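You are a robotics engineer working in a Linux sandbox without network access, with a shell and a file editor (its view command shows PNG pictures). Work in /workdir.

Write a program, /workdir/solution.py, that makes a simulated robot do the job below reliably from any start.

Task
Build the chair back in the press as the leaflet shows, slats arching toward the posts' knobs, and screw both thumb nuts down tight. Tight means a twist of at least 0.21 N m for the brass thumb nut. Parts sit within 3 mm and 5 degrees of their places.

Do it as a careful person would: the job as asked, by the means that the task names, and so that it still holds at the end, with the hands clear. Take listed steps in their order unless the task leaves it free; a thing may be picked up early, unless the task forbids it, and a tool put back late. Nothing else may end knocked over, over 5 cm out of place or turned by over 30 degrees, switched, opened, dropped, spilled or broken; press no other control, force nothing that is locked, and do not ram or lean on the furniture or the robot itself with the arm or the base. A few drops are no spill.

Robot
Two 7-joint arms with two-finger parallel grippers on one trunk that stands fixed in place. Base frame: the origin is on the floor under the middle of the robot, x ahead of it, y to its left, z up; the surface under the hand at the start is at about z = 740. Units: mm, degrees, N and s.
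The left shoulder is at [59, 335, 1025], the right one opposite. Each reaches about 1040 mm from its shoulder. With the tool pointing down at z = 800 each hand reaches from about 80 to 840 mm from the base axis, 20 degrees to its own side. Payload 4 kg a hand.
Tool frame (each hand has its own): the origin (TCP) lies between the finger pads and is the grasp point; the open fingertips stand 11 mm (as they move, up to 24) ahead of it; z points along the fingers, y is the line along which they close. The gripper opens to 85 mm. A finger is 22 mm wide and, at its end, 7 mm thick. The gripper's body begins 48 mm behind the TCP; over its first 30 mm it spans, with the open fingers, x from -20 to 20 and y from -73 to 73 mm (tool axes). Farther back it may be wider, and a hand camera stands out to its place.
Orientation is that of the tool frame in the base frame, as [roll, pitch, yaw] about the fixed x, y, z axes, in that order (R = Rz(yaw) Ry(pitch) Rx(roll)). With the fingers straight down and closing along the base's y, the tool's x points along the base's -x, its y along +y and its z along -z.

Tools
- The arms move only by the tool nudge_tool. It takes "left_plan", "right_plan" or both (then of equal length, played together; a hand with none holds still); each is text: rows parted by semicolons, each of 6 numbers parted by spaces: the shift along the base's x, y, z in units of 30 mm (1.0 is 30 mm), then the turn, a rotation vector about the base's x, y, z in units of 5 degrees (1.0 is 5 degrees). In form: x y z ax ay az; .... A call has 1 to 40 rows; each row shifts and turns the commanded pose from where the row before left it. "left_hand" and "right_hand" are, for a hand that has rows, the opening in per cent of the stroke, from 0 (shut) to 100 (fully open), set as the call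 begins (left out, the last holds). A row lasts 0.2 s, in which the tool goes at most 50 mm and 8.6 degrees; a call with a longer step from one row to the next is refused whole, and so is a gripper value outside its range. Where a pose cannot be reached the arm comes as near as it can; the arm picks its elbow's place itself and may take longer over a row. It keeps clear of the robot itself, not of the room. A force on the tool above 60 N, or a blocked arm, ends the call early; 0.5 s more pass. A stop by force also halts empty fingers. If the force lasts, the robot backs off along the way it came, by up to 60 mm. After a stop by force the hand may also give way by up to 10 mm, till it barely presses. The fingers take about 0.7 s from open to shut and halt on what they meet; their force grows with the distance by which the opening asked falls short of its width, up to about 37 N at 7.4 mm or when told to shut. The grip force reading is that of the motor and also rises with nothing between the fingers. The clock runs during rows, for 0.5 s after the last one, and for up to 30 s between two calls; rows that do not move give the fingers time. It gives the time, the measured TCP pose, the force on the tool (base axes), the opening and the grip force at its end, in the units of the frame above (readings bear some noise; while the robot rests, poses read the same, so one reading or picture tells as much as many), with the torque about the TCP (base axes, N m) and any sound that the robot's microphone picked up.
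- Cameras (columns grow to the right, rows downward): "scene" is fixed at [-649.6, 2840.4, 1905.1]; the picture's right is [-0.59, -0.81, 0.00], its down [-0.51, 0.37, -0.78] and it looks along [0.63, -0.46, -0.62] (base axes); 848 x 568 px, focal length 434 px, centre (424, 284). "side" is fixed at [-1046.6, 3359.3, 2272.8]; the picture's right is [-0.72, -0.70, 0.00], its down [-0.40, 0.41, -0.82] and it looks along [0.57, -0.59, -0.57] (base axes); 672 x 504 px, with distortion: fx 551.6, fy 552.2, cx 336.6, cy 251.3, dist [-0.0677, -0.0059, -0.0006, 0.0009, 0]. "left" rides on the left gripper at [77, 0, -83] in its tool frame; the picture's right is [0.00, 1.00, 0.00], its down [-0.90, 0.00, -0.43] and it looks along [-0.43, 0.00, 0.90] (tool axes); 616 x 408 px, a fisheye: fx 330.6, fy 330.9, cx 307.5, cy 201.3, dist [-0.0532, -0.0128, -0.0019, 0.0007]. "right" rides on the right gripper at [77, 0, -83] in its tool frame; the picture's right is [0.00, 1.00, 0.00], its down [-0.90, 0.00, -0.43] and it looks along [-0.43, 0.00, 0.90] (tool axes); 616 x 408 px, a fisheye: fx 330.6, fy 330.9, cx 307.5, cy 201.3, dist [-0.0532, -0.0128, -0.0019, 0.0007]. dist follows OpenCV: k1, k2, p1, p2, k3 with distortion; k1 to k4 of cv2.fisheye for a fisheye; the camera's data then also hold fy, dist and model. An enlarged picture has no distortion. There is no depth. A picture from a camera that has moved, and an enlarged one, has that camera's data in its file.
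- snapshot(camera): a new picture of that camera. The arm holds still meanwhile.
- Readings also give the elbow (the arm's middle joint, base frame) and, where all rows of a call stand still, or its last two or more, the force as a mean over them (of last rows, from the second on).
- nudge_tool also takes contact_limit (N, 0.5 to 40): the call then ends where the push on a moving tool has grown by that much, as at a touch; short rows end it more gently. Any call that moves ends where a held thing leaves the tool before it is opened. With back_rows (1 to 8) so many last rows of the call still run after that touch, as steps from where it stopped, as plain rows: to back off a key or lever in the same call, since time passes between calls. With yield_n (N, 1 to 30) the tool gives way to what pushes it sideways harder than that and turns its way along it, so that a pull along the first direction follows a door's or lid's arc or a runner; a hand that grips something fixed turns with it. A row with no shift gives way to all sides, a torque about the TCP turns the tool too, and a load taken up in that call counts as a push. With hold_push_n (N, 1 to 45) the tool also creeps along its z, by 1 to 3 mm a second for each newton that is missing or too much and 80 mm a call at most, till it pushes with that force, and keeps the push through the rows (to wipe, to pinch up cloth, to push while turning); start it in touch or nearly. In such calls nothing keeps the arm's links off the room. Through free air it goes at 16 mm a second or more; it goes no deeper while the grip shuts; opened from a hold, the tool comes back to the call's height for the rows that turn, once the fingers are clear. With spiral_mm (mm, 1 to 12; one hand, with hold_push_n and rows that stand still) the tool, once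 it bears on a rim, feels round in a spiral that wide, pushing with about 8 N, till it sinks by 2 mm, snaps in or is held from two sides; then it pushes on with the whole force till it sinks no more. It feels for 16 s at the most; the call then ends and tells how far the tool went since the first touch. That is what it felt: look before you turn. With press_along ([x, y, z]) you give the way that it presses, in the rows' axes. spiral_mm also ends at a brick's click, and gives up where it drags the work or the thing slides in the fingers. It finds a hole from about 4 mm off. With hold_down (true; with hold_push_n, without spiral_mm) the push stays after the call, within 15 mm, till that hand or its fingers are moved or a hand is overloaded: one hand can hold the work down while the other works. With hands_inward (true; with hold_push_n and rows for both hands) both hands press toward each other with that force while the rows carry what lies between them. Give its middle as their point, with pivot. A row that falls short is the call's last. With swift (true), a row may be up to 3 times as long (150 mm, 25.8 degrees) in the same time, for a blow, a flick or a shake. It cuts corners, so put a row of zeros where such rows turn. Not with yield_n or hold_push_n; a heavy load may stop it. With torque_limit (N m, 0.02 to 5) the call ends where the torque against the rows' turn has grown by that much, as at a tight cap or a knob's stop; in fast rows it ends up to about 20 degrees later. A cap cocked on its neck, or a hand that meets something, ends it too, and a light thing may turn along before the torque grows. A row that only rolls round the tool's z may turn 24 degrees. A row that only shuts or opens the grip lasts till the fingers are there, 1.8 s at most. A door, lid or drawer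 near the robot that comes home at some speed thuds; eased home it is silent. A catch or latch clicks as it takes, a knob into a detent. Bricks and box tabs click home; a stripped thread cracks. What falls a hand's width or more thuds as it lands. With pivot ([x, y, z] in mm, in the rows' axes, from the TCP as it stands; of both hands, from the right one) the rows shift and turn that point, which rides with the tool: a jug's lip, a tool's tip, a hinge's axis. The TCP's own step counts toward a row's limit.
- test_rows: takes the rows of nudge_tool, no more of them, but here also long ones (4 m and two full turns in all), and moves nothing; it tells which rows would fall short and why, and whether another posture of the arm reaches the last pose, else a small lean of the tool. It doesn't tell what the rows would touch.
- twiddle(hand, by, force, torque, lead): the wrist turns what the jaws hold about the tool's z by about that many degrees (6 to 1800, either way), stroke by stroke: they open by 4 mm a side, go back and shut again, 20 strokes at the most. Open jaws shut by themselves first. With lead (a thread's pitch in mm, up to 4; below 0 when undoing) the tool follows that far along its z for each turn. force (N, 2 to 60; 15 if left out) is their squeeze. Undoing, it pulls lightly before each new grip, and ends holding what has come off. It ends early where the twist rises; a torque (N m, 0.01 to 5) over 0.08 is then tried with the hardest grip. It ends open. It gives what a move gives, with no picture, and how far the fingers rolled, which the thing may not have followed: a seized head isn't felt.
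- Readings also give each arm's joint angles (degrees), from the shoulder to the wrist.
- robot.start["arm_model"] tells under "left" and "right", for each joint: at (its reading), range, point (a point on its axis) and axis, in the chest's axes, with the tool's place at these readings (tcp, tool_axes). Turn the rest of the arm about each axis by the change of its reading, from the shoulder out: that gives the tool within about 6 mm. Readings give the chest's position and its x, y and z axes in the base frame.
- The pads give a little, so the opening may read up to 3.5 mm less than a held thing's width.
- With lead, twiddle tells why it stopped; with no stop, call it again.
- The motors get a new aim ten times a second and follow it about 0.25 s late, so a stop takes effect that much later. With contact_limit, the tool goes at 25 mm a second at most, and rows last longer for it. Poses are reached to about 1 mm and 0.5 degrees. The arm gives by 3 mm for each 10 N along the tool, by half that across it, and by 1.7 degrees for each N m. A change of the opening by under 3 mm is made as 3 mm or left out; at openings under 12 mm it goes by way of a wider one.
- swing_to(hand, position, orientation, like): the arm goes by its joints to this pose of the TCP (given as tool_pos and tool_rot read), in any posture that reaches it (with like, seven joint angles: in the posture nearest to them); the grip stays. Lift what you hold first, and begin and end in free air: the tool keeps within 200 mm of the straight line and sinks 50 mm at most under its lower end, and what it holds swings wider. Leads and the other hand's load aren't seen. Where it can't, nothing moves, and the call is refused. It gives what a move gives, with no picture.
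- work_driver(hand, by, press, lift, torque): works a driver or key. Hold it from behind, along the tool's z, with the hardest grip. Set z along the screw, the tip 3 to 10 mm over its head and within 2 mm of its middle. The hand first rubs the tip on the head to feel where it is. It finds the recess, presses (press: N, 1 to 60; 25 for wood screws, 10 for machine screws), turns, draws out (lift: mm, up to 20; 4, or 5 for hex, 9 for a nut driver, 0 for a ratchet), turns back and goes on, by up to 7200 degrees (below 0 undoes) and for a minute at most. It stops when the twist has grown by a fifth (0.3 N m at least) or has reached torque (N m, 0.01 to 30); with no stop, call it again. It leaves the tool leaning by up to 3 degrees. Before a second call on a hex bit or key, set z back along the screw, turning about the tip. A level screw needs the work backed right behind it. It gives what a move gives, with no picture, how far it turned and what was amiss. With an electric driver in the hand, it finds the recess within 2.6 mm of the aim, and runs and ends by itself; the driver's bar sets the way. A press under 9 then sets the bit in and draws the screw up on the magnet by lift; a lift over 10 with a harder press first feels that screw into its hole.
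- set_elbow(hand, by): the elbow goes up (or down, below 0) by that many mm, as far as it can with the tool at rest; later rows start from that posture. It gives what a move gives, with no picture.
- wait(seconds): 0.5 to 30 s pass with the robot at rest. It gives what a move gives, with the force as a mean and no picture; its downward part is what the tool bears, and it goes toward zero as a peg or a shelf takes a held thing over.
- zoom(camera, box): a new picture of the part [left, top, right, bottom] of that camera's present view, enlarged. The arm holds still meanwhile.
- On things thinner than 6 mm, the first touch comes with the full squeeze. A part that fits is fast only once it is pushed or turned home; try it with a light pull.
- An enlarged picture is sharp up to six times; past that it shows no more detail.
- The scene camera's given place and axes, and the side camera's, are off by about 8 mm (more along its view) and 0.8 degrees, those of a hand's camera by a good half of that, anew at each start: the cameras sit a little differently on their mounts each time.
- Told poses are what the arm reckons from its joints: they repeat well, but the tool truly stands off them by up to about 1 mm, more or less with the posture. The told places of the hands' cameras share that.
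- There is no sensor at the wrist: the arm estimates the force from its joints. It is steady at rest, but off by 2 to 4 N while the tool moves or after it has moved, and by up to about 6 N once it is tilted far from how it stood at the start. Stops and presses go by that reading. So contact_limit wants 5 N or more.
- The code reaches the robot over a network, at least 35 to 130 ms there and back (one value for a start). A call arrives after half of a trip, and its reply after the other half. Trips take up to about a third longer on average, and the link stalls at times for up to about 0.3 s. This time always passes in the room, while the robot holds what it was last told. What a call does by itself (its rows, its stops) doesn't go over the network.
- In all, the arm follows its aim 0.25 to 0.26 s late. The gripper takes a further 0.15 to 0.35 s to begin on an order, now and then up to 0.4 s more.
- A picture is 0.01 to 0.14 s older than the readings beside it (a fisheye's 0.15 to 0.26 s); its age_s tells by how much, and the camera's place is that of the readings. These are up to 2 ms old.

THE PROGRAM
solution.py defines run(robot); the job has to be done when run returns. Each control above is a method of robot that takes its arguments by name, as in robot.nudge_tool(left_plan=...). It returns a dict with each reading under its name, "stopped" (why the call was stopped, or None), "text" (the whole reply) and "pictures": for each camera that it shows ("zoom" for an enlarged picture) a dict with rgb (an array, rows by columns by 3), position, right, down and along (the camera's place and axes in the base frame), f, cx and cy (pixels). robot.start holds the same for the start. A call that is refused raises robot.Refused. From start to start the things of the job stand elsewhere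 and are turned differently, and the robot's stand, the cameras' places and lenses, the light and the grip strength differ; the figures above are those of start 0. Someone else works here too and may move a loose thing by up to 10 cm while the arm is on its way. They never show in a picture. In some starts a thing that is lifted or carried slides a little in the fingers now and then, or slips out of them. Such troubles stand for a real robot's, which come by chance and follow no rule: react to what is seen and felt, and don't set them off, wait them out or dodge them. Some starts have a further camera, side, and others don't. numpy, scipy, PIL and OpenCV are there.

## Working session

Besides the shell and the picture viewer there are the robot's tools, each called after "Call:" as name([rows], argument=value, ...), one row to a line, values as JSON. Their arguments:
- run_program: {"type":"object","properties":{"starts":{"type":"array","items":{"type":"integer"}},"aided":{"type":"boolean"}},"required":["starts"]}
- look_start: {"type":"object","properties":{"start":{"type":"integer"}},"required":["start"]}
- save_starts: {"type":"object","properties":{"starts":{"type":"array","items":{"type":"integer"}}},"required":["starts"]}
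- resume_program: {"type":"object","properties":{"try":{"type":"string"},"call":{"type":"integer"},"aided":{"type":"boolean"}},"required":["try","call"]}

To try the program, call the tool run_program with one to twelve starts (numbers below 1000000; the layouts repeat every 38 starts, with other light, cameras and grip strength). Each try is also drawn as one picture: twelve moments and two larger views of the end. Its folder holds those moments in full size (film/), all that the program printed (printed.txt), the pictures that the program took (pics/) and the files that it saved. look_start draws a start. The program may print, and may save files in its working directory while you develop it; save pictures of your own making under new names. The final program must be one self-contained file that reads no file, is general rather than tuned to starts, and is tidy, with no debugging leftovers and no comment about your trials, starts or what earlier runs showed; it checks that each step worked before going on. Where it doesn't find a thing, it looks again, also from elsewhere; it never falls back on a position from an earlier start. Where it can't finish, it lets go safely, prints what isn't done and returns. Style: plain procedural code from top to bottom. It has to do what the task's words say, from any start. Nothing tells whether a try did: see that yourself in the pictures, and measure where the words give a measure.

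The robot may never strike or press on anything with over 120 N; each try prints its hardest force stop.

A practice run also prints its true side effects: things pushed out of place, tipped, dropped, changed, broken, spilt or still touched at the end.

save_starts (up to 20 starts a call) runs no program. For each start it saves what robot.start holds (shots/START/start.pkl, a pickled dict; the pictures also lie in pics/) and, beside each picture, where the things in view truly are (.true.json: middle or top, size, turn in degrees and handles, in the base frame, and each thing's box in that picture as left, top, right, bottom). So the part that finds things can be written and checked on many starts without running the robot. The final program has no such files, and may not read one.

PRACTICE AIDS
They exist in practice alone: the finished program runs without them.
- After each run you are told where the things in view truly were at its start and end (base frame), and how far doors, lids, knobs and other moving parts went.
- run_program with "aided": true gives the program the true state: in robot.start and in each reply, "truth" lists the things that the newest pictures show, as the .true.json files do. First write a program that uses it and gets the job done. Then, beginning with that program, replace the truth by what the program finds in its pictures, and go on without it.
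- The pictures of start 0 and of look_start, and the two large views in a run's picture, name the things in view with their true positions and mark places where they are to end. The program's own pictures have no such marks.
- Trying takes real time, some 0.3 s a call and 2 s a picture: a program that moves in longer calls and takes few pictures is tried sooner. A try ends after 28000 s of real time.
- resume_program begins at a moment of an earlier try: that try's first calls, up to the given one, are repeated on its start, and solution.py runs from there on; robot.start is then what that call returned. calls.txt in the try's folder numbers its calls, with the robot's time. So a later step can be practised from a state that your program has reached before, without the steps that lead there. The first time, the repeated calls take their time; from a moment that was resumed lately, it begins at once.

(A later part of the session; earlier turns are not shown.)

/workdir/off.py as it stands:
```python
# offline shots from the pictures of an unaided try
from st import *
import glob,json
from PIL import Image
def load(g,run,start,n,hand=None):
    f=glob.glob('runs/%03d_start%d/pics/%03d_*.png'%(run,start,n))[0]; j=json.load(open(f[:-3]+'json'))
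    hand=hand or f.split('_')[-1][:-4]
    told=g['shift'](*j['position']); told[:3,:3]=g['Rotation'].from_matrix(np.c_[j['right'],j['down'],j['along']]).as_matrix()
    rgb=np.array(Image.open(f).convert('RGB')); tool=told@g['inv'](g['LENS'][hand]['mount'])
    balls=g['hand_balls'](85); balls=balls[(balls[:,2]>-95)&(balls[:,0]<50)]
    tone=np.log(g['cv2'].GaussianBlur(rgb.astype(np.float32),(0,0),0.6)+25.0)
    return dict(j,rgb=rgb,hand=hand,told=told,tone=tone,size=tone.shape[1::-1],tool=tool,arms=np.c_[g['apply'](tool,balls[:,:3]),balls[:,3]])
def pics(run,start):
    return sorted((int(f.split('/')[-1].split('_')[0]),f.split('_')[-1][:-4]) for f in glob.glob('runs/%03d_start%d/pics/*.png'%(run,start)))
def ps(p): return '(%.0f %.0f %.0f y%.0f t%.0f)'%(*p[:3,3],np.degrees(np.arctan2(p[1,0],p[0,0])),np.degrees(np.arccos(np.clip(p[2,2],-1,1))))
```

View /workdir/v/a.png

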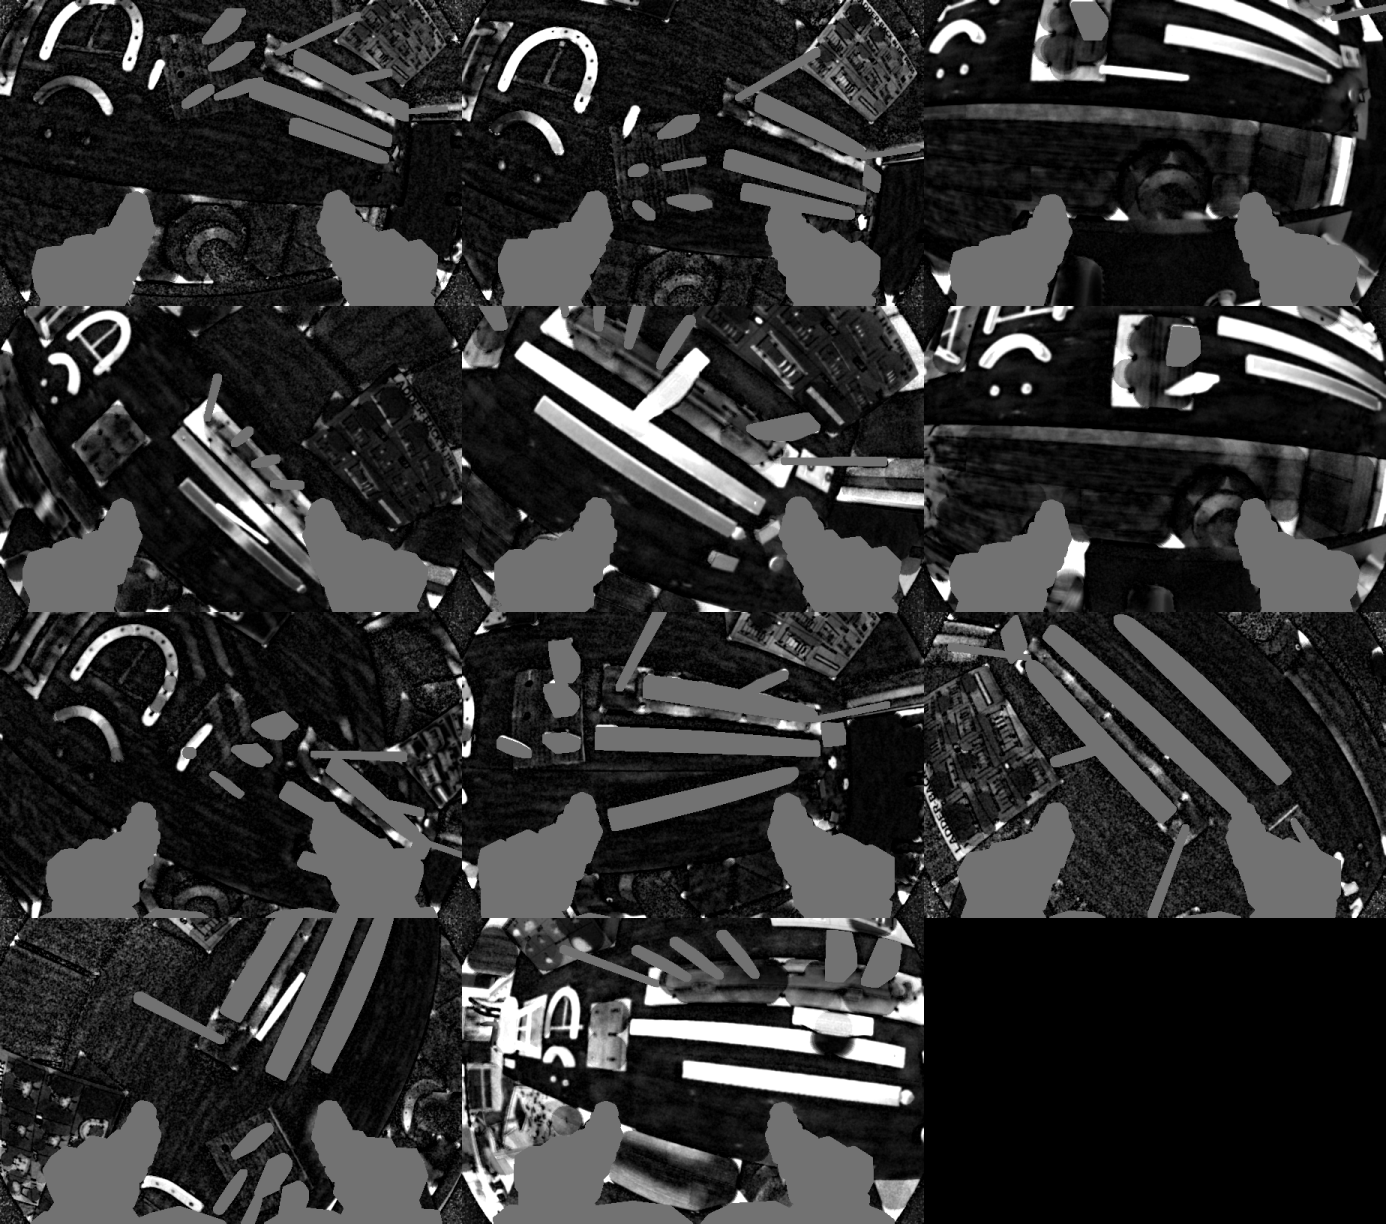

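```bash
cd /workdir && ls src && wc -l src/*.py && cat st1.py && cat t202.py t203.py
```

```text
a_geom.py
b_arm.py
c_fit.py
d_look.py
e_parts.py
f_find.py
g_plan.py
h_survey.py
i_carry.py
j_screw.py
k_run.py
z_log.py
   136 src/a_geom.py
   373 src/b_arm.py
   174 src/c_fit.py
    94 src/d_look.py
   163 src/e_parts.py
   146 src/f_find.py
   235 src/g_plan.py
   383 src/h_survey.py
   496 src/i_carry.py
   115 src/j_screw.py
    66 src/k_run.py
    88 src/z_log.py
  2469 total
Stick = namedtuple("Stick", "mix width ground inside")
STICKS = {      # the mix of tones in which a part stands out, a width above its own, the kinds that look like it, its inside
    "rung": Stick((-1.2, 6.6, -4), 24, ("post", "bar", "rest"), np.linspace((0, 0, -65), (0, 0, 65), 20)),
    "slat": Stick((3.4, -0.9, -1.8), 52, (), np.array([(x, 0, z) for z in range(-64, 65, 16)
                                                      for x in (-9, 9 + 12.6 * max(0, np.cos(z / 34)))]))}


def likeness(kind, shot, middle):
    """How much each pixel speaks for a stray stick (above 0) or against one; what is known or hidden tells nothing."""
    stick = STICKS[kind]
    span = int(stick.width * shot["f"] / size(camera_of(shot)[:3, 3] - middle)) | 1
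    ridge = cv2.morphologyEx(shot["tone"] @ np.float32(stick.mix), cv2.MORPH_TOPHAT,
                             cv2.getStructuringElement(cv2.MORPH_ELLIPSE, (span, span)))
    solids = [apply(pose, points) for part, pose in things_but("leaflet") for points in part["solids"]]
    solids = [points for points in solids if points[:, 2].max() > TABLE + 62] + arm_solids(shot)
    solids += [apply(THINGS[name], part_of(name)["points"]) for name in THINGS if kind_of(name) in (kind, *stick.ground)]
    known = np.zeros(ridge.shape, np.uint8)
    for points in solids:
        if in_picture(shot, points).any():
            cv2.fillConvexPoly(known, cv2.convexHull(project(shot, points).clip(-3000, 3000).astype(np.int32)), 1)
    return np.pad((ridge.clip(0, 1) - 0.45) * (1 - cv2.dilate(known, np.ones((4, 4)))), 1)


def spot_stick(kind, shots, middle):
    """Poses, in any stance, in which a rung or slat round a point would show in all of the pictures; the best first."""
    def support(points):
        total = 0.0
        for shot, votes in zip(shots, maps):
            column, row = np.moveaxis((project(shot, points) + 1.5).clip(0, np.add(shot["size"], 1)).astype(int), -1, 0)
            total = total + votes[row, column]
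        return total

    maps, blocks = [likeness(kind, shot, middle) for shot in shots], solid_blocks()
    seeds = np.r_[middle[:2], TABLE] + CHANCE.uniform((-200, -280, 2), (200, 280, 110), (400000, 3))
    seeds = seeds[np.argsort(-support(seeds))[:1500]]
    for _ in range(3):
        places, spins = np.repeat(seeds, 20, axis=0), Rotation.random(20 * len(seeds), CHANCE)
        for spread in (7, 5, 4, 3, 2, 1, 0):
            points = np.einsum("nij,kj->nki", spins.as_matrix(), STICKS[kind].inside) + places[:, None]
            worth = support(points).mean(axis=1) - np.maximum(0, TABLE - points[..., 2].min(axis=1)) / 10
            best = np.argsort(-worth)[:400]
            worth = worth[best] + np.minimum(0, room_for(points[best], np.zeros(points.shape[1]), blocks) + 2) / 10
            best = np.repeat(best[np.argsort(-worth)[:100]], 30)
            steps = CHANCE.normal(0, spread, (len(best), 6)) * (np.arange(len(best)) % 30 > 0)[:, None]
            places = places[best] + steps[:, :3]
            spins = spins[best] * Rotation.from_rotvec(steps[:, 3:] * (1.2, 1.2, 5), degrees=True)
        yield frame(places[0], spins[0].as_rotvec(degrees=True)), worth.max()
        seeds = seeds[np.linalg.norm(seeds - places[0], axis=1) > 60]
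        if not len(seeds):
            return
from off import *
import cv2
def calls(run,start): return sorted(int(f.split('state')[-1][:-4]) for f in glob.glob('runs/%03d_start%d/state*'%(run,start)))
CASES=[(56,141,134,'rung 1',[172,199,256,285,311],(571,432,809)),(56,155,101,'rung 2',[138],(574,440,831)),(56,148,317,'slat 0',[373,386,405,428,447],(446,230,760)),
(56,154,492,'slat 1',[510,551,575,599,626],(597,32,759)),(57,141,312,'slat 2',[366,404,429,458,491],(680,-34,787)),(57,148,343,'slat 0',[401,433,462,489,519],(461,304,819)),
(57,159,135,'rung 1',[183,193,220,234,251],(661,445,819)),(57,161,282,'rung 1',[333,345,370,379,389],(611,289,831))]
if __name__=='__main__':
  extra=[]
  for s in (149,152,155,156,158,160,157):
    cs=calls(57,s); ps_=[n for n,k in pics(57,s) if k in('left','right') and n>100]
    for n in ps_[:2]: extra.append((57,s,max(c for c in cs if c<=n-10),'',[n],None))
  for rn,start,cl,name,nums,true in CASES+extra:
    g=state(rn,start,cl); globals().update(g); THINGS.pop(name,None)
    for n in nums[:2]:
        shot=load(g,rn,start,n); eye=camera_of(shot)[:3,3]
        def tones(points,others):
            points=points[in_picture(shot,points)&~behind(points,eye,shot['arms'])]; points=points[~hidden(points,eye,others)]
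            c,r=project(shot,points).round().astype(int).T; return shot['tone'][r,c]
        grid=level_grid(THINGS['press'][:2,3]+(-340,-450),THINGS['press'][:2,3]+(100,540),740)[::6,::6].reshape(-1,3)
        tab=np.median(tones(grid,things_but()),axis=0); out='%d %d tab %.2f %.2f %.1f'%(start,n,tab[0]-tab[1],tab[1]-tab[2],tab[1])
        for kind,pts in (('slat',[(3,0,z) for z in range(-45,46,10)]),('rung',[(0,0,z) for z in range(-45,46,10)]),('rack',[(x,y,22) for x in(-50,0,50) for y in(-70,-28,28,70)]),('press',[(x,y,19.6) for x in(-32,32) for y in range(-250,251,40)]),('bar',[(x,0,0) for x in range(-200,201,40)])):
            t=np.vstack([np.zeros((0,3))]+[tones(apply(THINGS[m],pts),things_but(m)) for m in THINGS if kind_of(m)==kind])
            if len(t)>3: d=np.median(t,axis=0)-tab; out+=' | %s %.2f %.2f %5.2f'%(kind,d[0]-d[1],d[1]-d[2],d[1])
            else: out+=' | '+' '*(len(kind)+16)
        print(out)
from t202 import *
import time,sys
ims=[]
for rn,start,cl,name,nums,true in CASES+[(56,152,None,'rung 1',None,(541,73,747)),(56,156,None,'rung 2',None,(698,99,746)),(56,149,None,'slat 0',None,(646,-70,743))]:
    if cl is None:
        lines=open('runs/056_start%d/log.txt'%start).read(); cl=[int(m) for m in __import__('re').findall(r"at call (\d+).*missing \[.*'%s'"%name,lines)][0]
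        nums=[n for n,k in pics(rn,start) if k in('left','right') and n>cl][:4]
    g=state(rn,start,cl); exec(open('st1.py').read(),g); globals().update(g); THINGS.pop(name,None)
    shots=[load(g,rn,start,n) for n in nums]; mid=np.r_[np.add(true[:2],(40,-60)),740]
    m=likeness(kind_of(name),shots[0],mid)[1:-1,1:-1]; ims.append(np.uint8((m+0.45)*255))
    for k in (1,2,3,4):
        if k>len(shots): break
        t=time.time(); r=list(spot_stick(kind_of(name),shots[:k],mid))
        print(rn,start,name,k,' | '.join('%.2f d%s ax%s'%(w,(apply(p,(6*(name[0]=='s'),0,0))-true).round().astype(int),p[:3,2].round(1)) for p,w in r[:2]),'%.1fs'%(time.time()-t),flush=True)
ims.append(ims[0]*0)
cv2.imwrite('v/a.png',cv2.resize(np.vstack([np.hstack(ims[k:k+3]) for k in range(0,12,3)]),None,fx=.75,fy=.75,interpolation=cv2.INTER_AREA))
```

```bash
cd /workdir && cat src/f_find.py
```

```text
# ---------------------------------------------------------------- spotting things on the table

CELL = 2.5
LIGHT, YELLOW, RED, GREY = (1.6, 0, -0.5), (1.6, 0, -1), (3, -2.4, -0.6), (0.3, 0.3, 0.3)
# For a thing, the mix of tones in which it stands out from the table, and a second for when it lies on other things.
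PALE, GOLDEN, RUDDY, WHITE = (LIGHT, RED), (YELLOW, RED), (RED, YELLOW), (GREY, RED)
Outline = namedtuple("Outline", "line rims mixes step sweep", defaults=(180,))


def closed(corners):
    return np.vstack([corners, corners[:1]])[:, :2]


OUTLINES = {      # the line round a lying thing, the heights of its lower and upper rim, the step and sweep of its yaw
    "press": Outline(closed(rectangle(39.5, 269.5, 0)), (0, 19.6), RUDDY, 1.0),
    "leaflet": Outline(np.array([[0, 210], [0, 70], [0, -70], [0, -210]]), (0, 0), WHITE, 1.0),
    "rack": Outline(closed(rectangle(62.5, 80, 0)), (0, 22), RUDDY, 4.0),
    "rest": Outline(closed(rectangle(60, 30, 0)), (0, 3), PALE, 5.0),
    "bar": Outline(closed(rectangle(260, 15, 0)), (0, 20), PALE, 1.0),
    "post": Outline(closed(rectangle(190, 14, 0)), (4, 24), PALE, 1.25),
    "saddle": Outline(closed(rectangle(14, 25, 0)), (4, 24), RUDDY, 10.0),
    "nut": Outline(closed(ring(15.8, 0)), (2, 14), GOLDEN, 180.0),
    "bar upended": Outline(closed(rectangle(260, 10, 0)), (0, 30), PALE, 1.0),
    "saddle upended": Outline(closed(rectangle(14, 12, 0)), (2, 50), RUDDY, 15.0, 90),
    "nut upended": Outline(closed(rectangle(5, 14, 0)), (10, 20), GOLDEN, 15.0),
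    "washer": Outline(closed(ring(12, 0)), (0, 3), PALE, 180.0),
    "washer upended": Outline(closed(rectangle(1.5, 10, 0)), (3, 21), PALE, 15.0),
    "rung": Outline(closed(np.array([(69, -4.8), (69, 4.8), (0, 6.4), (-69, 4.8), (-69, -4.8), (0, -6.4)])),
                    (6, 6), GOLDEN, 2.5),
    "slat": Outline(closed(np.array([(69, -12.5), (69, 12.5), (53, 12.5), (27, 21.5), (0, 25), (-27, 21.5),
                                     (-53, 12.5), (-69, 12.5), (-69, -12.5)])), (0, 6), RUDDY, 2.5, 360),
    "slat on edge": Outline(closed(rectangle(69, 3, 0)), (2, 32), RUDDY, 2.5)}
UPRIGHTS = {"rung on end": (YELLOW, 11), "slat on end": (RED, 27)}      # the mix of tones, and how far aside it ends


def level_grid(low, high, height):
    xs, ys = (np.arange(a, b, CELL) for a, b in zip(low, high))
    return np.stack(np.meshgrid(xs, ys, [height], indexing="ij"), axis=-1)[:, :, 0]


def view_of(shot, grid, mix):
    """The tones, in a mix, that a picture shows at the points of a grid."""
    pixels = project(shot, grid).astype(np.float32)
    return cv2.remap(shot["tone"] @ np.float32(mix), pixels[..., 0], pixels[..., 1], cv2.INTER_LINEAR)


def arm_solids(shot):
    corners = unit([p for p in itertools.product((-1, 0, 1), repeat=3) if any(p)])
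    return [ball[:3] + (ball[3] + 2) * corners for ball in shot["arms"]]


def cells_behind(shot, grid, points):
    """Where on a level grid (column, row) the points seem to lie in a picture."""
    eye = camera_of(shot)[:3, 3]
    cast = eye + (points - eye) * (eye[2] - grid[0, 0, 2]) / np.maximum(eye[2] - points[:, 2:], 5)
    return np.clip((cast - grid[0, 0])[:, 1::-1] / CELL, -20000, 20000).round().astype(np.int32)


def covered(shot, grid, solids, spots):
    """Which cells of a level grid lie behind any of the solids (point sets), or next to any of the spots."""
    mask = np.zeros(grid.shape[:2], np.uint8)
    for points in solids:
        if points[:, 2].min() < camera_of(shot)[2, 3] - 5:
            cv2.fillConvexPoly(mask, cv2.convexHull(cells_behind(shot, grid, points)), 1)
    for column, row in cells_behind(shot, grid, spots).tolist():
        cv2.circle(mask, (column, row), 1, 1, -1)
    return mask > 0


def rim_maps(kind, shots, low, high, known, fallen, ground):
    """For 24 directions, how much each place looks like the rim of a thing whose side faces that way.

    A fallen part may lie on other things, so it may be lighter or darker than its ground."""
    mix, level = np.transpose(OUTLINES[kind].mixes) * (1, fallen), level_grid(low, high, ground)
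    total, weight = (np.full((24, *level.shape[:2]), value, np.float32) for value in (0.03, 0.1))
    solids = [apply(pose, points) for part, pose in known for points in part["solids"]]
    solids = [points for points in solids if not fallen or points[:, 2].max() > ground + 32]
    for shot in shots:
        toward = (camera_of(shot)[:3, 3] - level).astype(np.float32)
        sharpness = np.minimum(1, 0.9 * shot["f"] ** 2 * toward[..., 2] / np.linalg.norm(toward, axis=2) ** 3)
        edges = np.vstack([np.zeros((0, 3))] + [apply(pose, part["points"][visible_edges(part, pose, shot, ())[0]])
                                                for part, pose in known if fallen])
        views = []
        for grid in (level + (0, 0, z) for z in OUTLINES[kind].rims):
            slope = np.stack(np.gradient(cv2.GaussianBlur(view_of(shot, grid, mix), (0, 0), 0.8), axis=(0, 1)), axis=-1)
            seen = in_picture(shot, grid) & ~covered(shot, grid, solids + arm_solids(shot), edges)
            views.append((slope, (slope ** 2).sum(axis=(2, 3)), sharpness * seen))
        for k, way in enumerate(ring(1, 0)[:, :2].astype(np.float32)):
            facing = toward[..., :2] @ way > 0
            for (slope, steep, seen), side in zip(views, (facing, ~facing)):
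                rise = slope[..., 0] * way[0] + slope[..., 1] * way[1]
                fall = ((rise if fallen else np.minimum(0, rise)) ** 2).sum(axis=2)
                total[k] += seen * side * fall / (3 * steep - 2 * fall + 0.035 ** 2)
                weight[k] += seen * side
    return total / weight


def sides_of(line):
    """Points along an outline with the way that it faces there, gathered by the quarter that they face."""
    sides = {}
    for a, b in zip(line, line[1:]):
        facing, count = np.degrees(np.arctan2(a[0] - b[0], b[1] - a[1])), int(np.clip(size(b - a) / 7, 1, 16))
        sides.setdefault(round(facing / 90) % 4, []).extend(
            (a + (b - a) * (k + 0.5) / count, facing) for k in range(count))
    return list(sides.values())


def peaks(scores, yaws, low, least, ground):
    """The places on a level grid where the scores peak above the least, the highest first."""
    while scores.max() > least:
        row, column = np.unravel_index(np.argmax(scores), scores.shape)
        yield shift(low[0] + row * CELL, low[1] + column * CELL, ground) @ turn(z=yaws[row, column])
        cv2.circle(scores, (int(column), int(row)), 10, 0.0, -1)


def spot(kind, shots, low, high, known, least, fallen=False, ground=TABLE):
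    """The places between two corners where a thing's outline shows at least so plainly, the plainest first."""
    outline, maps = OUTLINES[kind], rim_maps(kind, shots, low, high, known, fallen, ground)
    sides, (rows, columns) = sides_of(outline.line), maps.shape[1:]
    pad = int(np.linalg.norm(outline.line, axis=1).max() / CELL) + 2
    maps = np.pad(maps, ((0, 0), (pad, pad), (pad, pad)), constant_values=0.1)
    best, yaws = np.zeros((2, rows, columns), np.float32)
    for yaw in np.arange(0, outline.sweep, outline.step) - 90:
        spin, score = turn(z=yaw)[:2, :2], 1.0
        for side in sides:
            total = np.zeros((rows, columns), np.float32)
            for point, facing in side:
                row, column = np.round(spin @ point / CELL).astype(int) + pad
                total += maps[round((facing + yaw) / 15) % 24, row:row + rows, column:column + columns]
            score = score * (total / len(side) + 0.05) ** (len(side) ** 0.5 / sum(len(s) ** 0.5 for s in sides))
        yaws[score > best], best = yaw, np.maximum(best, score)
    return peaks(best, yaws, low, least, ground)


def spot_upright(kind, shot, low, high, known, least):
    """The places between two corners where something slim seems to stand on end, the plainest first."""
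    (mix, reach), level, scores = UPRIGHTS[kind], level_grid(low, high, TABLE), []
    aside = reach * unit(np.cross(camera_of(shot)[:3, 3] - level, UP))
    solids = arm_solids(shot) + [apply(pose, points) for part, pose in known for points in part["solids"]
                                 if part is not PARTS["rack"] and part is not PARTS["press"]]
    for grid in (level + z * UP for z in range(3, 139, 12)):
        middle, *sides = (view_of(shot, grid + side * aside, mix) for side in (0, 1, -1))
        seen = in_picture(shot, grid) & ~covered(shot, grid, solids, np.zeros((0, 3)))
        scores.append(np.where(seen, np.clip((middle - np.max(sides, axis=0)) / 0.5, 0, 1), 0.25))
    scores = cv2.GaussianBlur(np.float32(np.mean(scores, axis=0)), (0, 0), 0.8)
    return peaks(scores, 0 * scores, low, least, TABLE)
```

```bash
cd /workdir && cat src/h_survey.py
```

```text
# ---------------------------------------------------------------- the survey

WAYS = np.eye(6)
BENCH = (280, -600), (950, 560)
VIEWS = [("left", (-280, 40, 200, 480), (-0.35, -0.1, 1)), ("right", (-300, -40, -260, 260), (-0.1, -0.1, 1)),
         ("right", (-330, 110, -470, -170), (-0.25, 0.25, 1)), ("right", (-40, 150, -450, 0), (-0.2, 0, 1)),
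         ("left", (-330, -40, -150, 400), (0, 0.3, 1)), ("left", (-100, 150, 0, 500), (-0.3, 0, 1))]
SEATS = {      # name -> the thing that a part stands on at first, and its pose on that
    **{f"rung {k}": ("rack", shift(-32.8, 55 * (k - 1), 78)) for k in range(3)},
    **{f"slat {k}": ("rack", shift(32.8, 55 * (k - 1), 78)) for k in range(3)},
    **{f"washer {k}": ("rest", shift(70 * k - 35, 0, 16.5)) for k in range(2)}}
RIDERS = dict(SEATS)      # the same for the parts that stand there now
NAMES = ["rack", "bar", "post 0", "post 1", "rest", "saddle 0", "saddle 1", "nut 0", "nut 1", *RIDERS]
LAST_SEEN = {}      # name -> the last pose of a thing that went astray
FALLEN = set()      # the kinds of parts that may lie upset, or on other things


def hand_for(y):
    return "left" if y > 0 else "right"


def close_up(hand, name, pose):
    return enlarge(hand, in_sight(hand, part_of(name), pose, things_but(name)))


def on_table(spread, angle):
    """The ways in which a thing that stands on something level may be off."""
    return WAYS[[0, 1, 5]] * np.array([[spread], [spread], [angle]])


def across_view(shot, point, spread):
    """The two shifts that a picture shows well."""
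    ray = unit(point - camera_of(shot)[:3, 3])
    aside = unit(np.cross(ray, camera_of(shot)[:3, 1]))
    return np.c_[[aside, np.cross(ray, aside)], np.zeros((2, 3))] * spread


def centre_camera(hand, shots, spread):
    """Find where a camera sits on its mount from pictures of its own open fingers."""
    axes = (shots[0]["tool"] @ LENS[hand]["mount"])[:3, :3].T
    bare = [dict(shot, arms=shot["arms"][:0]) for shot in shots]
    pose = fit(PARTS["fingers"], shots[0]["tool"], bare, np.c_[axes, np.zeros((3, 3))] * np.array(spread)[:, None])[0]
    MOUNT_ERROR[hand][:3] += axes @ (shots[0]["tool"] - pose)[:3, 3]


def calibrate(finger_shots, press_shots):
    """Fit the press's place and both cameras' mounts together; each picture may be off a little by itself."""
    press = THINGS["press"]
    slips = [fit(PARTS["press"], press, [shot], across_view(shot, press[:3, 3], 9), scanned=2)[0] - press
             for shot in press_shots]
    state = np.r_[MOUNT_ERROR["right"], MOUNT_ERROR["left"], np.zeros(3), np.array(slips)[:, :3, 3].ravel()]
    spread = np.r_[np.tile([6, 6, 6, 0.5, 0.5, 0.5], 2), 30, 30, 5, np.full(3 * len(slips), 0.4)]
    for width in (1.5, 1.0, 0.7, 0.5, 0.4, 0.3):
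        normal, pull = np.diag(1 / spread ** 2), -state / spread ** 2
        for k, shot in enumerate(press_shots + finger_shots):
            mount = 6 * HANDS.index(shot["hand"])
            if k < len(slips):
                thing = PARTS["press"]
                pose = nudged(press, state[12:15] @ on_table(1, 1) + state[15 + 3 * k:][:3] @ WAYS[:3])
                ways = zip([12, 13, 14, *range(15 + 3 * k, 18 + 3 * k)], WAYS[[0, 1, 5, 0, 1, 2]])
            else:
                thing, pose, ways, shot = PARTS["fingers"], shot["tool"], [], dict(shot, arms=shot["arms"][:0])
            profile = edge_profiles(thing, pose, shot, (), 4.0)
            if profile:
                slope = np.zeros((len(profile["local"]), len(state)))
                for column, way in ways:
                    slope[:, column] = offsets_of(profile, nudged(pose, 0.01 * way)) * 100
                for column, way in enumerate(WAYS, mount):
                    slope[:, column] = offsets_of(profile, pose, MOUNT_ERROR[shot["hand"]] + 0.01 * way) * 100
                way, weight = pull_of(profile, np.zeros(len(slope)), width * (1 if k < len(slips) else 0.4))
                normal, pull = normal + slope.T @ (slope * weight[:, None]), pull + slope.T @ (way * weight)
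        state = state + np.linalg.solve(normal, pull)
        MOUNT_ERROR.update(right=state[:6], left=state[6:12])
    THINGS["press"] = nudged(press, state[12:15] @ on_table(1, 1))


def find_press():
    """Find the press, and learn from it and from the fingers how the cameras truly sit."""
    wide, fingers = [], []
    for hand in HANDS:
        AIM[hand], shot = tool(hand), first_shot(hand)
        centre_camera(hand, [shot], (9, 9, 14))
        points = PARTS["fingers"]["points"]
        close = [zoomed for side in (1, -1)
                 for zoomed in enlarge(hand, apply(tool(hand), points[points[:, 1] * side > 0]), 4)]
        centre_camera(hand, close, (2.5, 2.5, 4))
        wide, fingers = wide + [shot], fingers + close
    THINGS["press"] = next(spot("press", wide, *BENCH, [], 0))
    for _ in range(4):
        guess, close = THINGS["press"], []
        for hand, toward in itertools.product(HANDS, ((-0.5, 0.6, 1), (-0.3, -0.1, 1))):
            half = apply(guess, box(-40, 40, -60 * SIDE[hand], 270 * SIDE[hand], 0, 30))
            if look_at(hand, half, np.multiply(toward, (1, SIDE[hand], 1)), 360):
                wide.append(snapshot(hand))
                close += enlarge(hand, half)
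        THINGS["press"] = next(spot("press", wide, *BENCH, [], 0.55), guess)
        if close and THINGS["press"] is not guess and size(gap(guess, THINGS["press"])[:3]) < 25:
            for _ in range(2):
                calibrate(fingers, close)
            corners = apply(THINGS["press"], [(45, -480, 0), (280, 180, 0)])[:, :2]
            THINGS["leaflet"] = next(spot("leaflet", wide, *corners, things_but(), 0))
            return
        wide = wide[-4:]
    raise Trouble("did not find the press")


def loaded(name):
    """A thing's shape together with the parts that still ride on it."""
    riders = [(part_of(rider), pose) for rider, (carrier, pose) in RIDERS.items() if carrier == name]
    return joined([(part_of(name), np.eye(4))] + riders)


def riders_of(name):
    return [rider for rider, (carrier, _) in RIDERS.items() if carrier == name]


def note(name, pose):
    THINGS[name] = pose
    THINGS.update({rider: pose @ RIDERS[rider][1] for rider in riders_of(name)})


def forget(name):
    for each in [name] + riders_of(name):
        LAST_SEEN[each] = THINGS.pop(each)


def forget_round(pose, radius):
    """Forget the places of the loose things near a pose."""
    for name in set(NAMES) & set(THINGS) - set(BUILT) - set(RIDERS):
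        if size(gap(THINGS[name], pose)[:3]) < radius:
            forget(name)


def missing():
    return [name for name in NAMES if name not in THINGS and name not in RIDERS]


def on_bench(place):
    """Whether a place lies in the part of the bench that belongs to this job."""
    x, y, _ = apply(inv(THINGS["press"]), place[:3, 3])
    return -365 < x < 330 and -490 < y < 580


def vacant(place):
    """Whether a place lies on the bench and is not taken by anything known."""
    return on_bench(place) and room_for(place[None, None, :3, 3], np.zeros(1), solid_blocks())[0] > 8


def fits_at(hand, name, stance, place, ways, others):
    """Closer pictures of a place where an outline was spotted, and fits of a thing that lies there in each of the ways.

    The best fit comes first. A long outline may be well off along its length."""
    thing, slide = loaded(name), 36 if span_of(name) > 150 else 6
    shots = enlarge(hand, np.vstack([apply(place @ way, thing["points"][::7]) for way in ways]), slide / 2 + 6)
    free = on_table(6, 15 if stance in UPRIGHTS else min(15, 2 * OUTLINES[stance].step))
    free[:2, :3] = slide * place[:3, 0], 6 * place[:3, 1]
    return shots, sorted((fit(thing, place @ way, shots, free, others) for way in ways), key=lambda result: -result[2])


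def fit_shaken(pose, shots, free, others):
    """Fit the bare rack, and note how each part leans in its hole: a knock may have set them aslant."""
    def riding(rack, *left_out):
        return [(part_of(name), rack @ RIDERS[name][1]) for name in riders_of("rack") if name not in left_out]

    pose, sure, evidence = fit(PARTS["rack"], pose, shots, free, others + riding(pose))
    tips = np.array([np.r_[np.cross(np.radians(spin), 65 * UP), spin] for spin in 3.5 * np.eye(3)[:2]])
    for name in riders_of("rack") if sure > SURE else ():
        starts = [nudged(pose @ SEATS[name][1], lean[:2] @ tips) for lean in [0 * UP, *ring(1.7, 0, sides=7)]]
        fits = [fit(part_of(name), start, shots, [*tips, *on_table(1, 1)], others + riding(pose, name), scanned=2)
                for start in starts]
        RIDERS[name] = "rack", inv(pose) @ max(fits, key=lambda result: result[2])[0]
    return pose, sure, evidence


def recognise(hand, name, place):
    """The pose of a thing whose outline seems to lie at a place, if a closer look bears that out."""
    thing, whole, ways = loaded(name), planned_shot(hand), LYING[kind_of(name)]
    points = np.vstack([apply(place @ way, thing["points"][::7]) for way in ways])
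    eye = camera_of(whole)[:3, 3]
    if (in_picture(whole, points) & ~behind(points, eye, whole["arms"])).mean() < 0.9:
        return None
    if hidden(points, eye, things_but()).mean() > 0.35:
        return None
    shots, ((pose, sure, evidence), *_) = fits_at(hand, name, kind_of(name), place, ways, things_but())
    if name == "rack" and name in LAST_SEEN and sure < SURE:
        pose = min(place @ np.array(ways), key=lambda each: size(gap(each, LAST_SEEN[name])[3:]))
        pose, sure, evidence = fit_shaken(pose, shots, on_table(6, 8), things_but())
    return pose if sure > SURE and evidence > (40 if span_of(name) > 150 else 12) else None


def survey():
    """Find the things that are laid out as usual, from one viewpoint after another, first round where they were."""
    views = [(hand, apply(THINGS["press"], box(*area, 0, 0)), toward, 480) for hand, area, toward in VIEWS] * 3
    for x, y in [LAST_SEEN[name][:2, 3] for name in missing() if name in LAST_SEEN][:1]:
        views.insert(0, (hand_for(y), box(-110, 110, -110, 110, 0, 0) + (x, y, TABLE), (-0.2, 0, 1), 400))
    shots = []
    for count, (hand, points, toward, distance) in enumerate(views):
        names = [name for name in missing() if kind_of(name) in set(LYING) - FALLEN]
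        if not names:
            return
        if count > len(VIEWS):
            toward = toward + CHANCE.normal(0, 0.35, 3) * (1, 1, 0)
            park(OTHER[hand])
        if not look_at(hand, points, toward, distance):
            continue
        shots = shots[-2:] + [snapshot(hand)]
        low, high = points.min(axis=0)[:2] - 200, points.max(axis=0)[:2] + 200
        for kind in dict.fromkeys(kind_of(name) for name in names):
            wanted = [name for name in names if kind_of(name) == kind]
            long_ones_missing = {"bar", "post 0", "post 1"} & set(missing())
            if kind in ("rest", "saddle", "nut") and long_ones_missing and count < len(VIEWS):
                break
            places = filter(vacant, spot(kind, shots, low, high, things_but(), 0.45 if count < len(VIEWS) else 0.3))
            for place in itertools.islice(places, len(wanted) + 1 + count // len(VIEWS)):
                pose = recognise(hand, wanted[0], place) if wanted else None
                if pose is not None:
                    note(wanted.pop(0), pose)


def look_for(name, pose, shots):
    """A part's pose in the pictures, if it is seen at about the given one; else None."""
    def ways(spread):
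        return WAYS * np.array([[4], [4], [spread]] + [[min(8, 200 / span_of(name))]] * 3)

    pose, sure, evidence = fit_near_or_far(part_of(name), pose, shots, ways, things_but(name))
    return pose if sure > (0.15 if evidence > 50 else SURE) else None


def known_at(name, pose):
    """Whether another part of the same kind is known to be at about this pose."""
    return any(kind_of(other) == kind_of(name) and size(gap(pose, THINGS[other])[:3]) < 5 for other in THINGS)


def ways_in_view(shot, place):
    """The way from a place to a camera; and shifts and turns along the place's length, across it and along that way."""
    ray = unit(camera_of(shot)[:3, 3] - place[:3, 3])
    along = unit(place[:3, 0] - (place[:3, 0] @ ray) * ray)
    axes = np.array([along, np.cross(ray, along), ray])
    return ray, np.c_[axes, np.zeros((3, 3))], np.c_[np.zeros((3, 3)), axes]


def lies_flat(name, pose):
    """Whether a pose is one of those in which a part rests on the bare table."""
    return any(size(pose[2] - way[2] - (0, 0, 0, TABLE)) < 1e-3 for ways in stances_of(name).values() for way in ways)


def glimpse(hand, name, stance, place):
    """The evidence for a fallen part at a place in closer pictures, its likeliest poses there, and those pictures.

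    Where a small part doesn't seem to lie flat, it is also tried as leaning on something."""
    thing, ways = part_of(name), stances_of(name)[stance]
    shots, fits = fits_at(hand, name, stance, place, ways, ())
    if shots and stance == kind_of(name) and span_of(name) < 150 and fits[0][1] < SURE + 0.15:
        ray, shifts, turns = ways_in_view(shots[0], place)
        free = [7 * shifts[0], 9 * shifts[1], 5 * turns[2], 12 * shifts[2], 12 * turns[0], 8 * turns[1]]
        for way, (roll, pitch) in itertools.product(ways, LEANS):
            pose = place @ shift(z=way[2, 3]) @ turn(x=roll, y=pitch) @ shift(z=-way[2, 3]) @ way
            rise = place[2, 3] + (3 if roll or pitch else 20) - apply(pose, thing["points"])[:, 2].min()
            fits.append(fit(thing, shift(*rise * ray / ray[2]) @ pose, shots, free))
    fits.sort(key=lambda result: -result[2] - 10 * lies_flat(name, result[0]))
    return fits[0][2], [pose for pose, _, _ in fits[:4]], shots


def examine(hand, name, place, poses, shots):
    """Look at a glimpsed part from another side, which tells how high and how tilted it lies; its pose, or None."""
    thing, (ray, shifts, turns) = part_of(name), ways_in_view(shots[0], place)
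    points = np.vstack([apply(shift(*rise * ray) @ pose, thing["points"][::15]) for pose in poses for rise in (0, 30)])
    sides = place[:3, :3] @ ring(1, 1, sides=8).T
    for side in sorted(sides.T, key=lambda side: unit(side) @ ray + abs(side @ place[:3, 0]) / 4 + side[0] / 5):
        if look_at(hand, points, side, 280) and unit(camera_of(planned_shot(hand))[:3, 3] - place[:3, 3]) @ ray < 0.87:
            break
    shots, results, tilt = shots + enlarge(hand, points), [], min(25, 1500 / span_of(name))
    for first in poses:
        rise = 15 * lies_flat(name, first)
        pose = fit(thing, shift(*rise * ray) @ first, shots, [20 * shifts[2], tilt * turns[1], 25 * turns[0]])[0]
        fine = np.vstack([4 * shifts[:2], tilt / 4 * turns[1:], 2 * shifts[2], 6 * turns[0]])
        pose, sure, evidence = fit(thing, pose, shots, fine, things_but())
        points = apply(pose, thing["points"])
        possible = (points[:, 2].min() > TABLE - 7 and not known_at(name, pose)
                    and room_for(points[None], np.zeros(len(points)), solid_blocks()) > -5)
        flat = rise and pose[2, 3] < first[2, 3] + 4
        plain = sure > SURE and evidence > (60 if span_of(name) > 60 else 33)
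        results.append((evidence * (1.15 if flat else 1), plain and possible, first if flat else pose))
    _, good, pose = max(results, key=lambda result: result[0])
    return pose if good else None


def look_round(name, pose):
    """Look with both hands for a part that may sit askew at about a pose; gives its pose, or None."""
    thing, shots = part_of(name), []
    for hand in sorted(HANDS, key=lambda hand: -SIDE[hand] * pose[1, 3]):
        if watch(hand, far_end(name, pose, hand), (-0.8, 0.7, 1)):
            shots += enlarge(hand, in_sight(hand, thing, pose, things_but(name)), 20)
    seated = look_for(name, pose, shots)
    if seated is not None and sits(name, seated, pose, 4):
        return seated
    spokes = thing["points"] @ pose[:3, :3].T
    steps = np.array([260 / np.linalg.norm(np.cross(spokes, axis), axis=1).max() for axis in np.eye(3)])
    tilts = np.array(sorted(itertools.product(range(-6, 7), range(-6, 7), [0]), key=size)) * steps
    ways = WAYS * np.r_[9, 9, 14, steps / 2][:, None]
    fits = [fit(thing, nudged(pose, np.r_[0, 0, 0, tilt]), shots, ways, things_but(name))
            for tilt in tilts[np.linalg.norm(tilts, axis=1) < 26][:35]]
    pose, sure, _ = max(fits, key=lambda result: result[2])
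    return pose if sure > SURE else None


def look_about(hand, name, middle):
    """Look for a fallen part round a point, on the table or at that point's height; gives its pose, or None."""
    shot, corners, glimpses = snapshot(hand), (middle[:2] - (200, 280), middle[:2] + (200, 280)), []
    for stance in stances_of(name):
        places = (spot_upright(stance, shot, *corners, things_but(), 0.6) if stance in UPRIGHTS else
                  spot(stance, [shot], *corners, things_but(), 0.4, True, middle[2]))
        places, count = list(filter(on_bench, itertools.islice(places, 30))), 1 if stance != kind_of(name) else 3
        places = places[:count] + list(filter(vacant, places[count:]))[:count]
        glimpses += [(place, *glimpse(hand, name, stance, place)) for place in places]
    glimpses = [each for each in glimpses if each[1] > 10 and not known_at(name, each[2][0])]
    for place, _, poses, shots in sorted(glimpses, key=lambda each: -each[1])[:4]:
        pose = examine(hand, name, place, poses, shots)
        if pose is not None:
            return pose
    return None


def hunt(name):
    """Find a part that may have fallen: in a place that it was near, then farther and farther round that."""
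    press, last = THINGS["press"], LAST_SEEN.get(name, THINGS["press"])
    places = [press @ step.place for step in STEPS if step.kind == kind_of(name) and not part_at(step)]
    places = [place for place in places if size(gap(place, last)[:2]) < 45] + [last] * (name in LAST_SEEN)
    pose = look_round(name, places[0]) if places else None
    below = np.r_[last[:2, 3], TABLE]
    middles = [(x, y, 0) for x in (-260, -100, 60) for y in range(-380, 521, 225)]
    top = max((apply(THINGS[each], part_of(each)["points"])[:, 2].max() for each in BUILT), default=TABLE)
    middles += [(0, y, top - TABLE - 12) for y in (-130, 130) if top > TABLE]
    middles = sorted(apply(press, middles), key=lambda middle: size((middle - below)[:2]))
    for count, middle in enumerate([below] * 2 + middles * 2):
        hand = hand_for(middle[1] + CHANCE.normal(0, 100))
        toward = (-0.2, 0, 1) + CHANCE.normal(0, 0.3 * (count > 0), 3) * (1, 1, 0)
        if pose is None and park(OTHER[hand]) and look_at(hand, middle + box(-90, 90, -130, 130, 0, 0), toward, 400):
            pose = look_about(hand, name, middle)
    if pose is None:
        forget_round(press, np.inf)      # it may have been taken for something else
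        raise Trouble(f"did not find a {kind_of(name)}")
    note(name, pose)


def dark_holes(pose, shots):
    """How many of a post's six holes show darker than the wood on either side of them; too few count as none."""
    points = apply(pose, [[(x + step, 0, 13.5) for step in (0, -22, 22)] for x in RUNG_HOLES + SLAT_SLOTS])
    dark = np.zeros(len(points), bool)
    for shot in shots:
        view = unit(camera_of(shot)[:3, 3] - points[:, 0])
        seen = in_picture(shot, points).all(axis=1) & (view @ pose[:3, 2] > 0.3)
        columns, rows = project(shot, points[seen]).round().astype(int).transpose(2, 0, 1)
        tone = shot["tone"][rows, columns].mean(axis=2)
        dark[seen] |= tone[:, 0] < tone[:, 1:].min(axis=1) - 0.3
    return dark.sum() * (dark.sum() > 3)


def look_over(name):
    """Look at a post from both sides, to make sure which face has the holes and which end the knob.

    Where no holes are seen, they face down."""
    pose, hand = THINGS[name], hand_for(THINGS[name][1, 3])
    poses = [pose @ shift(-17) @ turn(z=z) @ turn(x=x) @ shift(17) for z in (0, 180) for x in range(0, 360, 90)]
    points, worth = apply(pose, box(-241, 207, -14, 14, -14, 14)), np.zeros(len(poses))
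    for side in (1, -1):
        if look_at(hand, points, UP + 0.7 * side * np.cross(UP, pose[:3, 0]), 380):
            shots = enlarge(hand, np.vstack([apply(each, PARTS["post"]["points"][::7]) for each in poses[::4]]))
            fits = [fit(PARTS["post"], each, shots, on_table(5, 1), things_but(name)) for each in poses]
            worth += [evidence + 40 * dark_holes(each, shots) - 30 * each[2, 2] for each, _, evidence in fits]
    THINGS[name] = poses[np.argmax(worth)]


def search():
    """Find all things whose places are not known."""
    posts = [name for name in missing() if kind_of(name) == "post"]
    survey()
    for name in missing():
        if kind_of(name) not in UPSET:
            raise Trouble(f"did not find the {kind_of(name)} that holds small parts")
        hunt(name)
    for name in posts:
        look_over(name)
```

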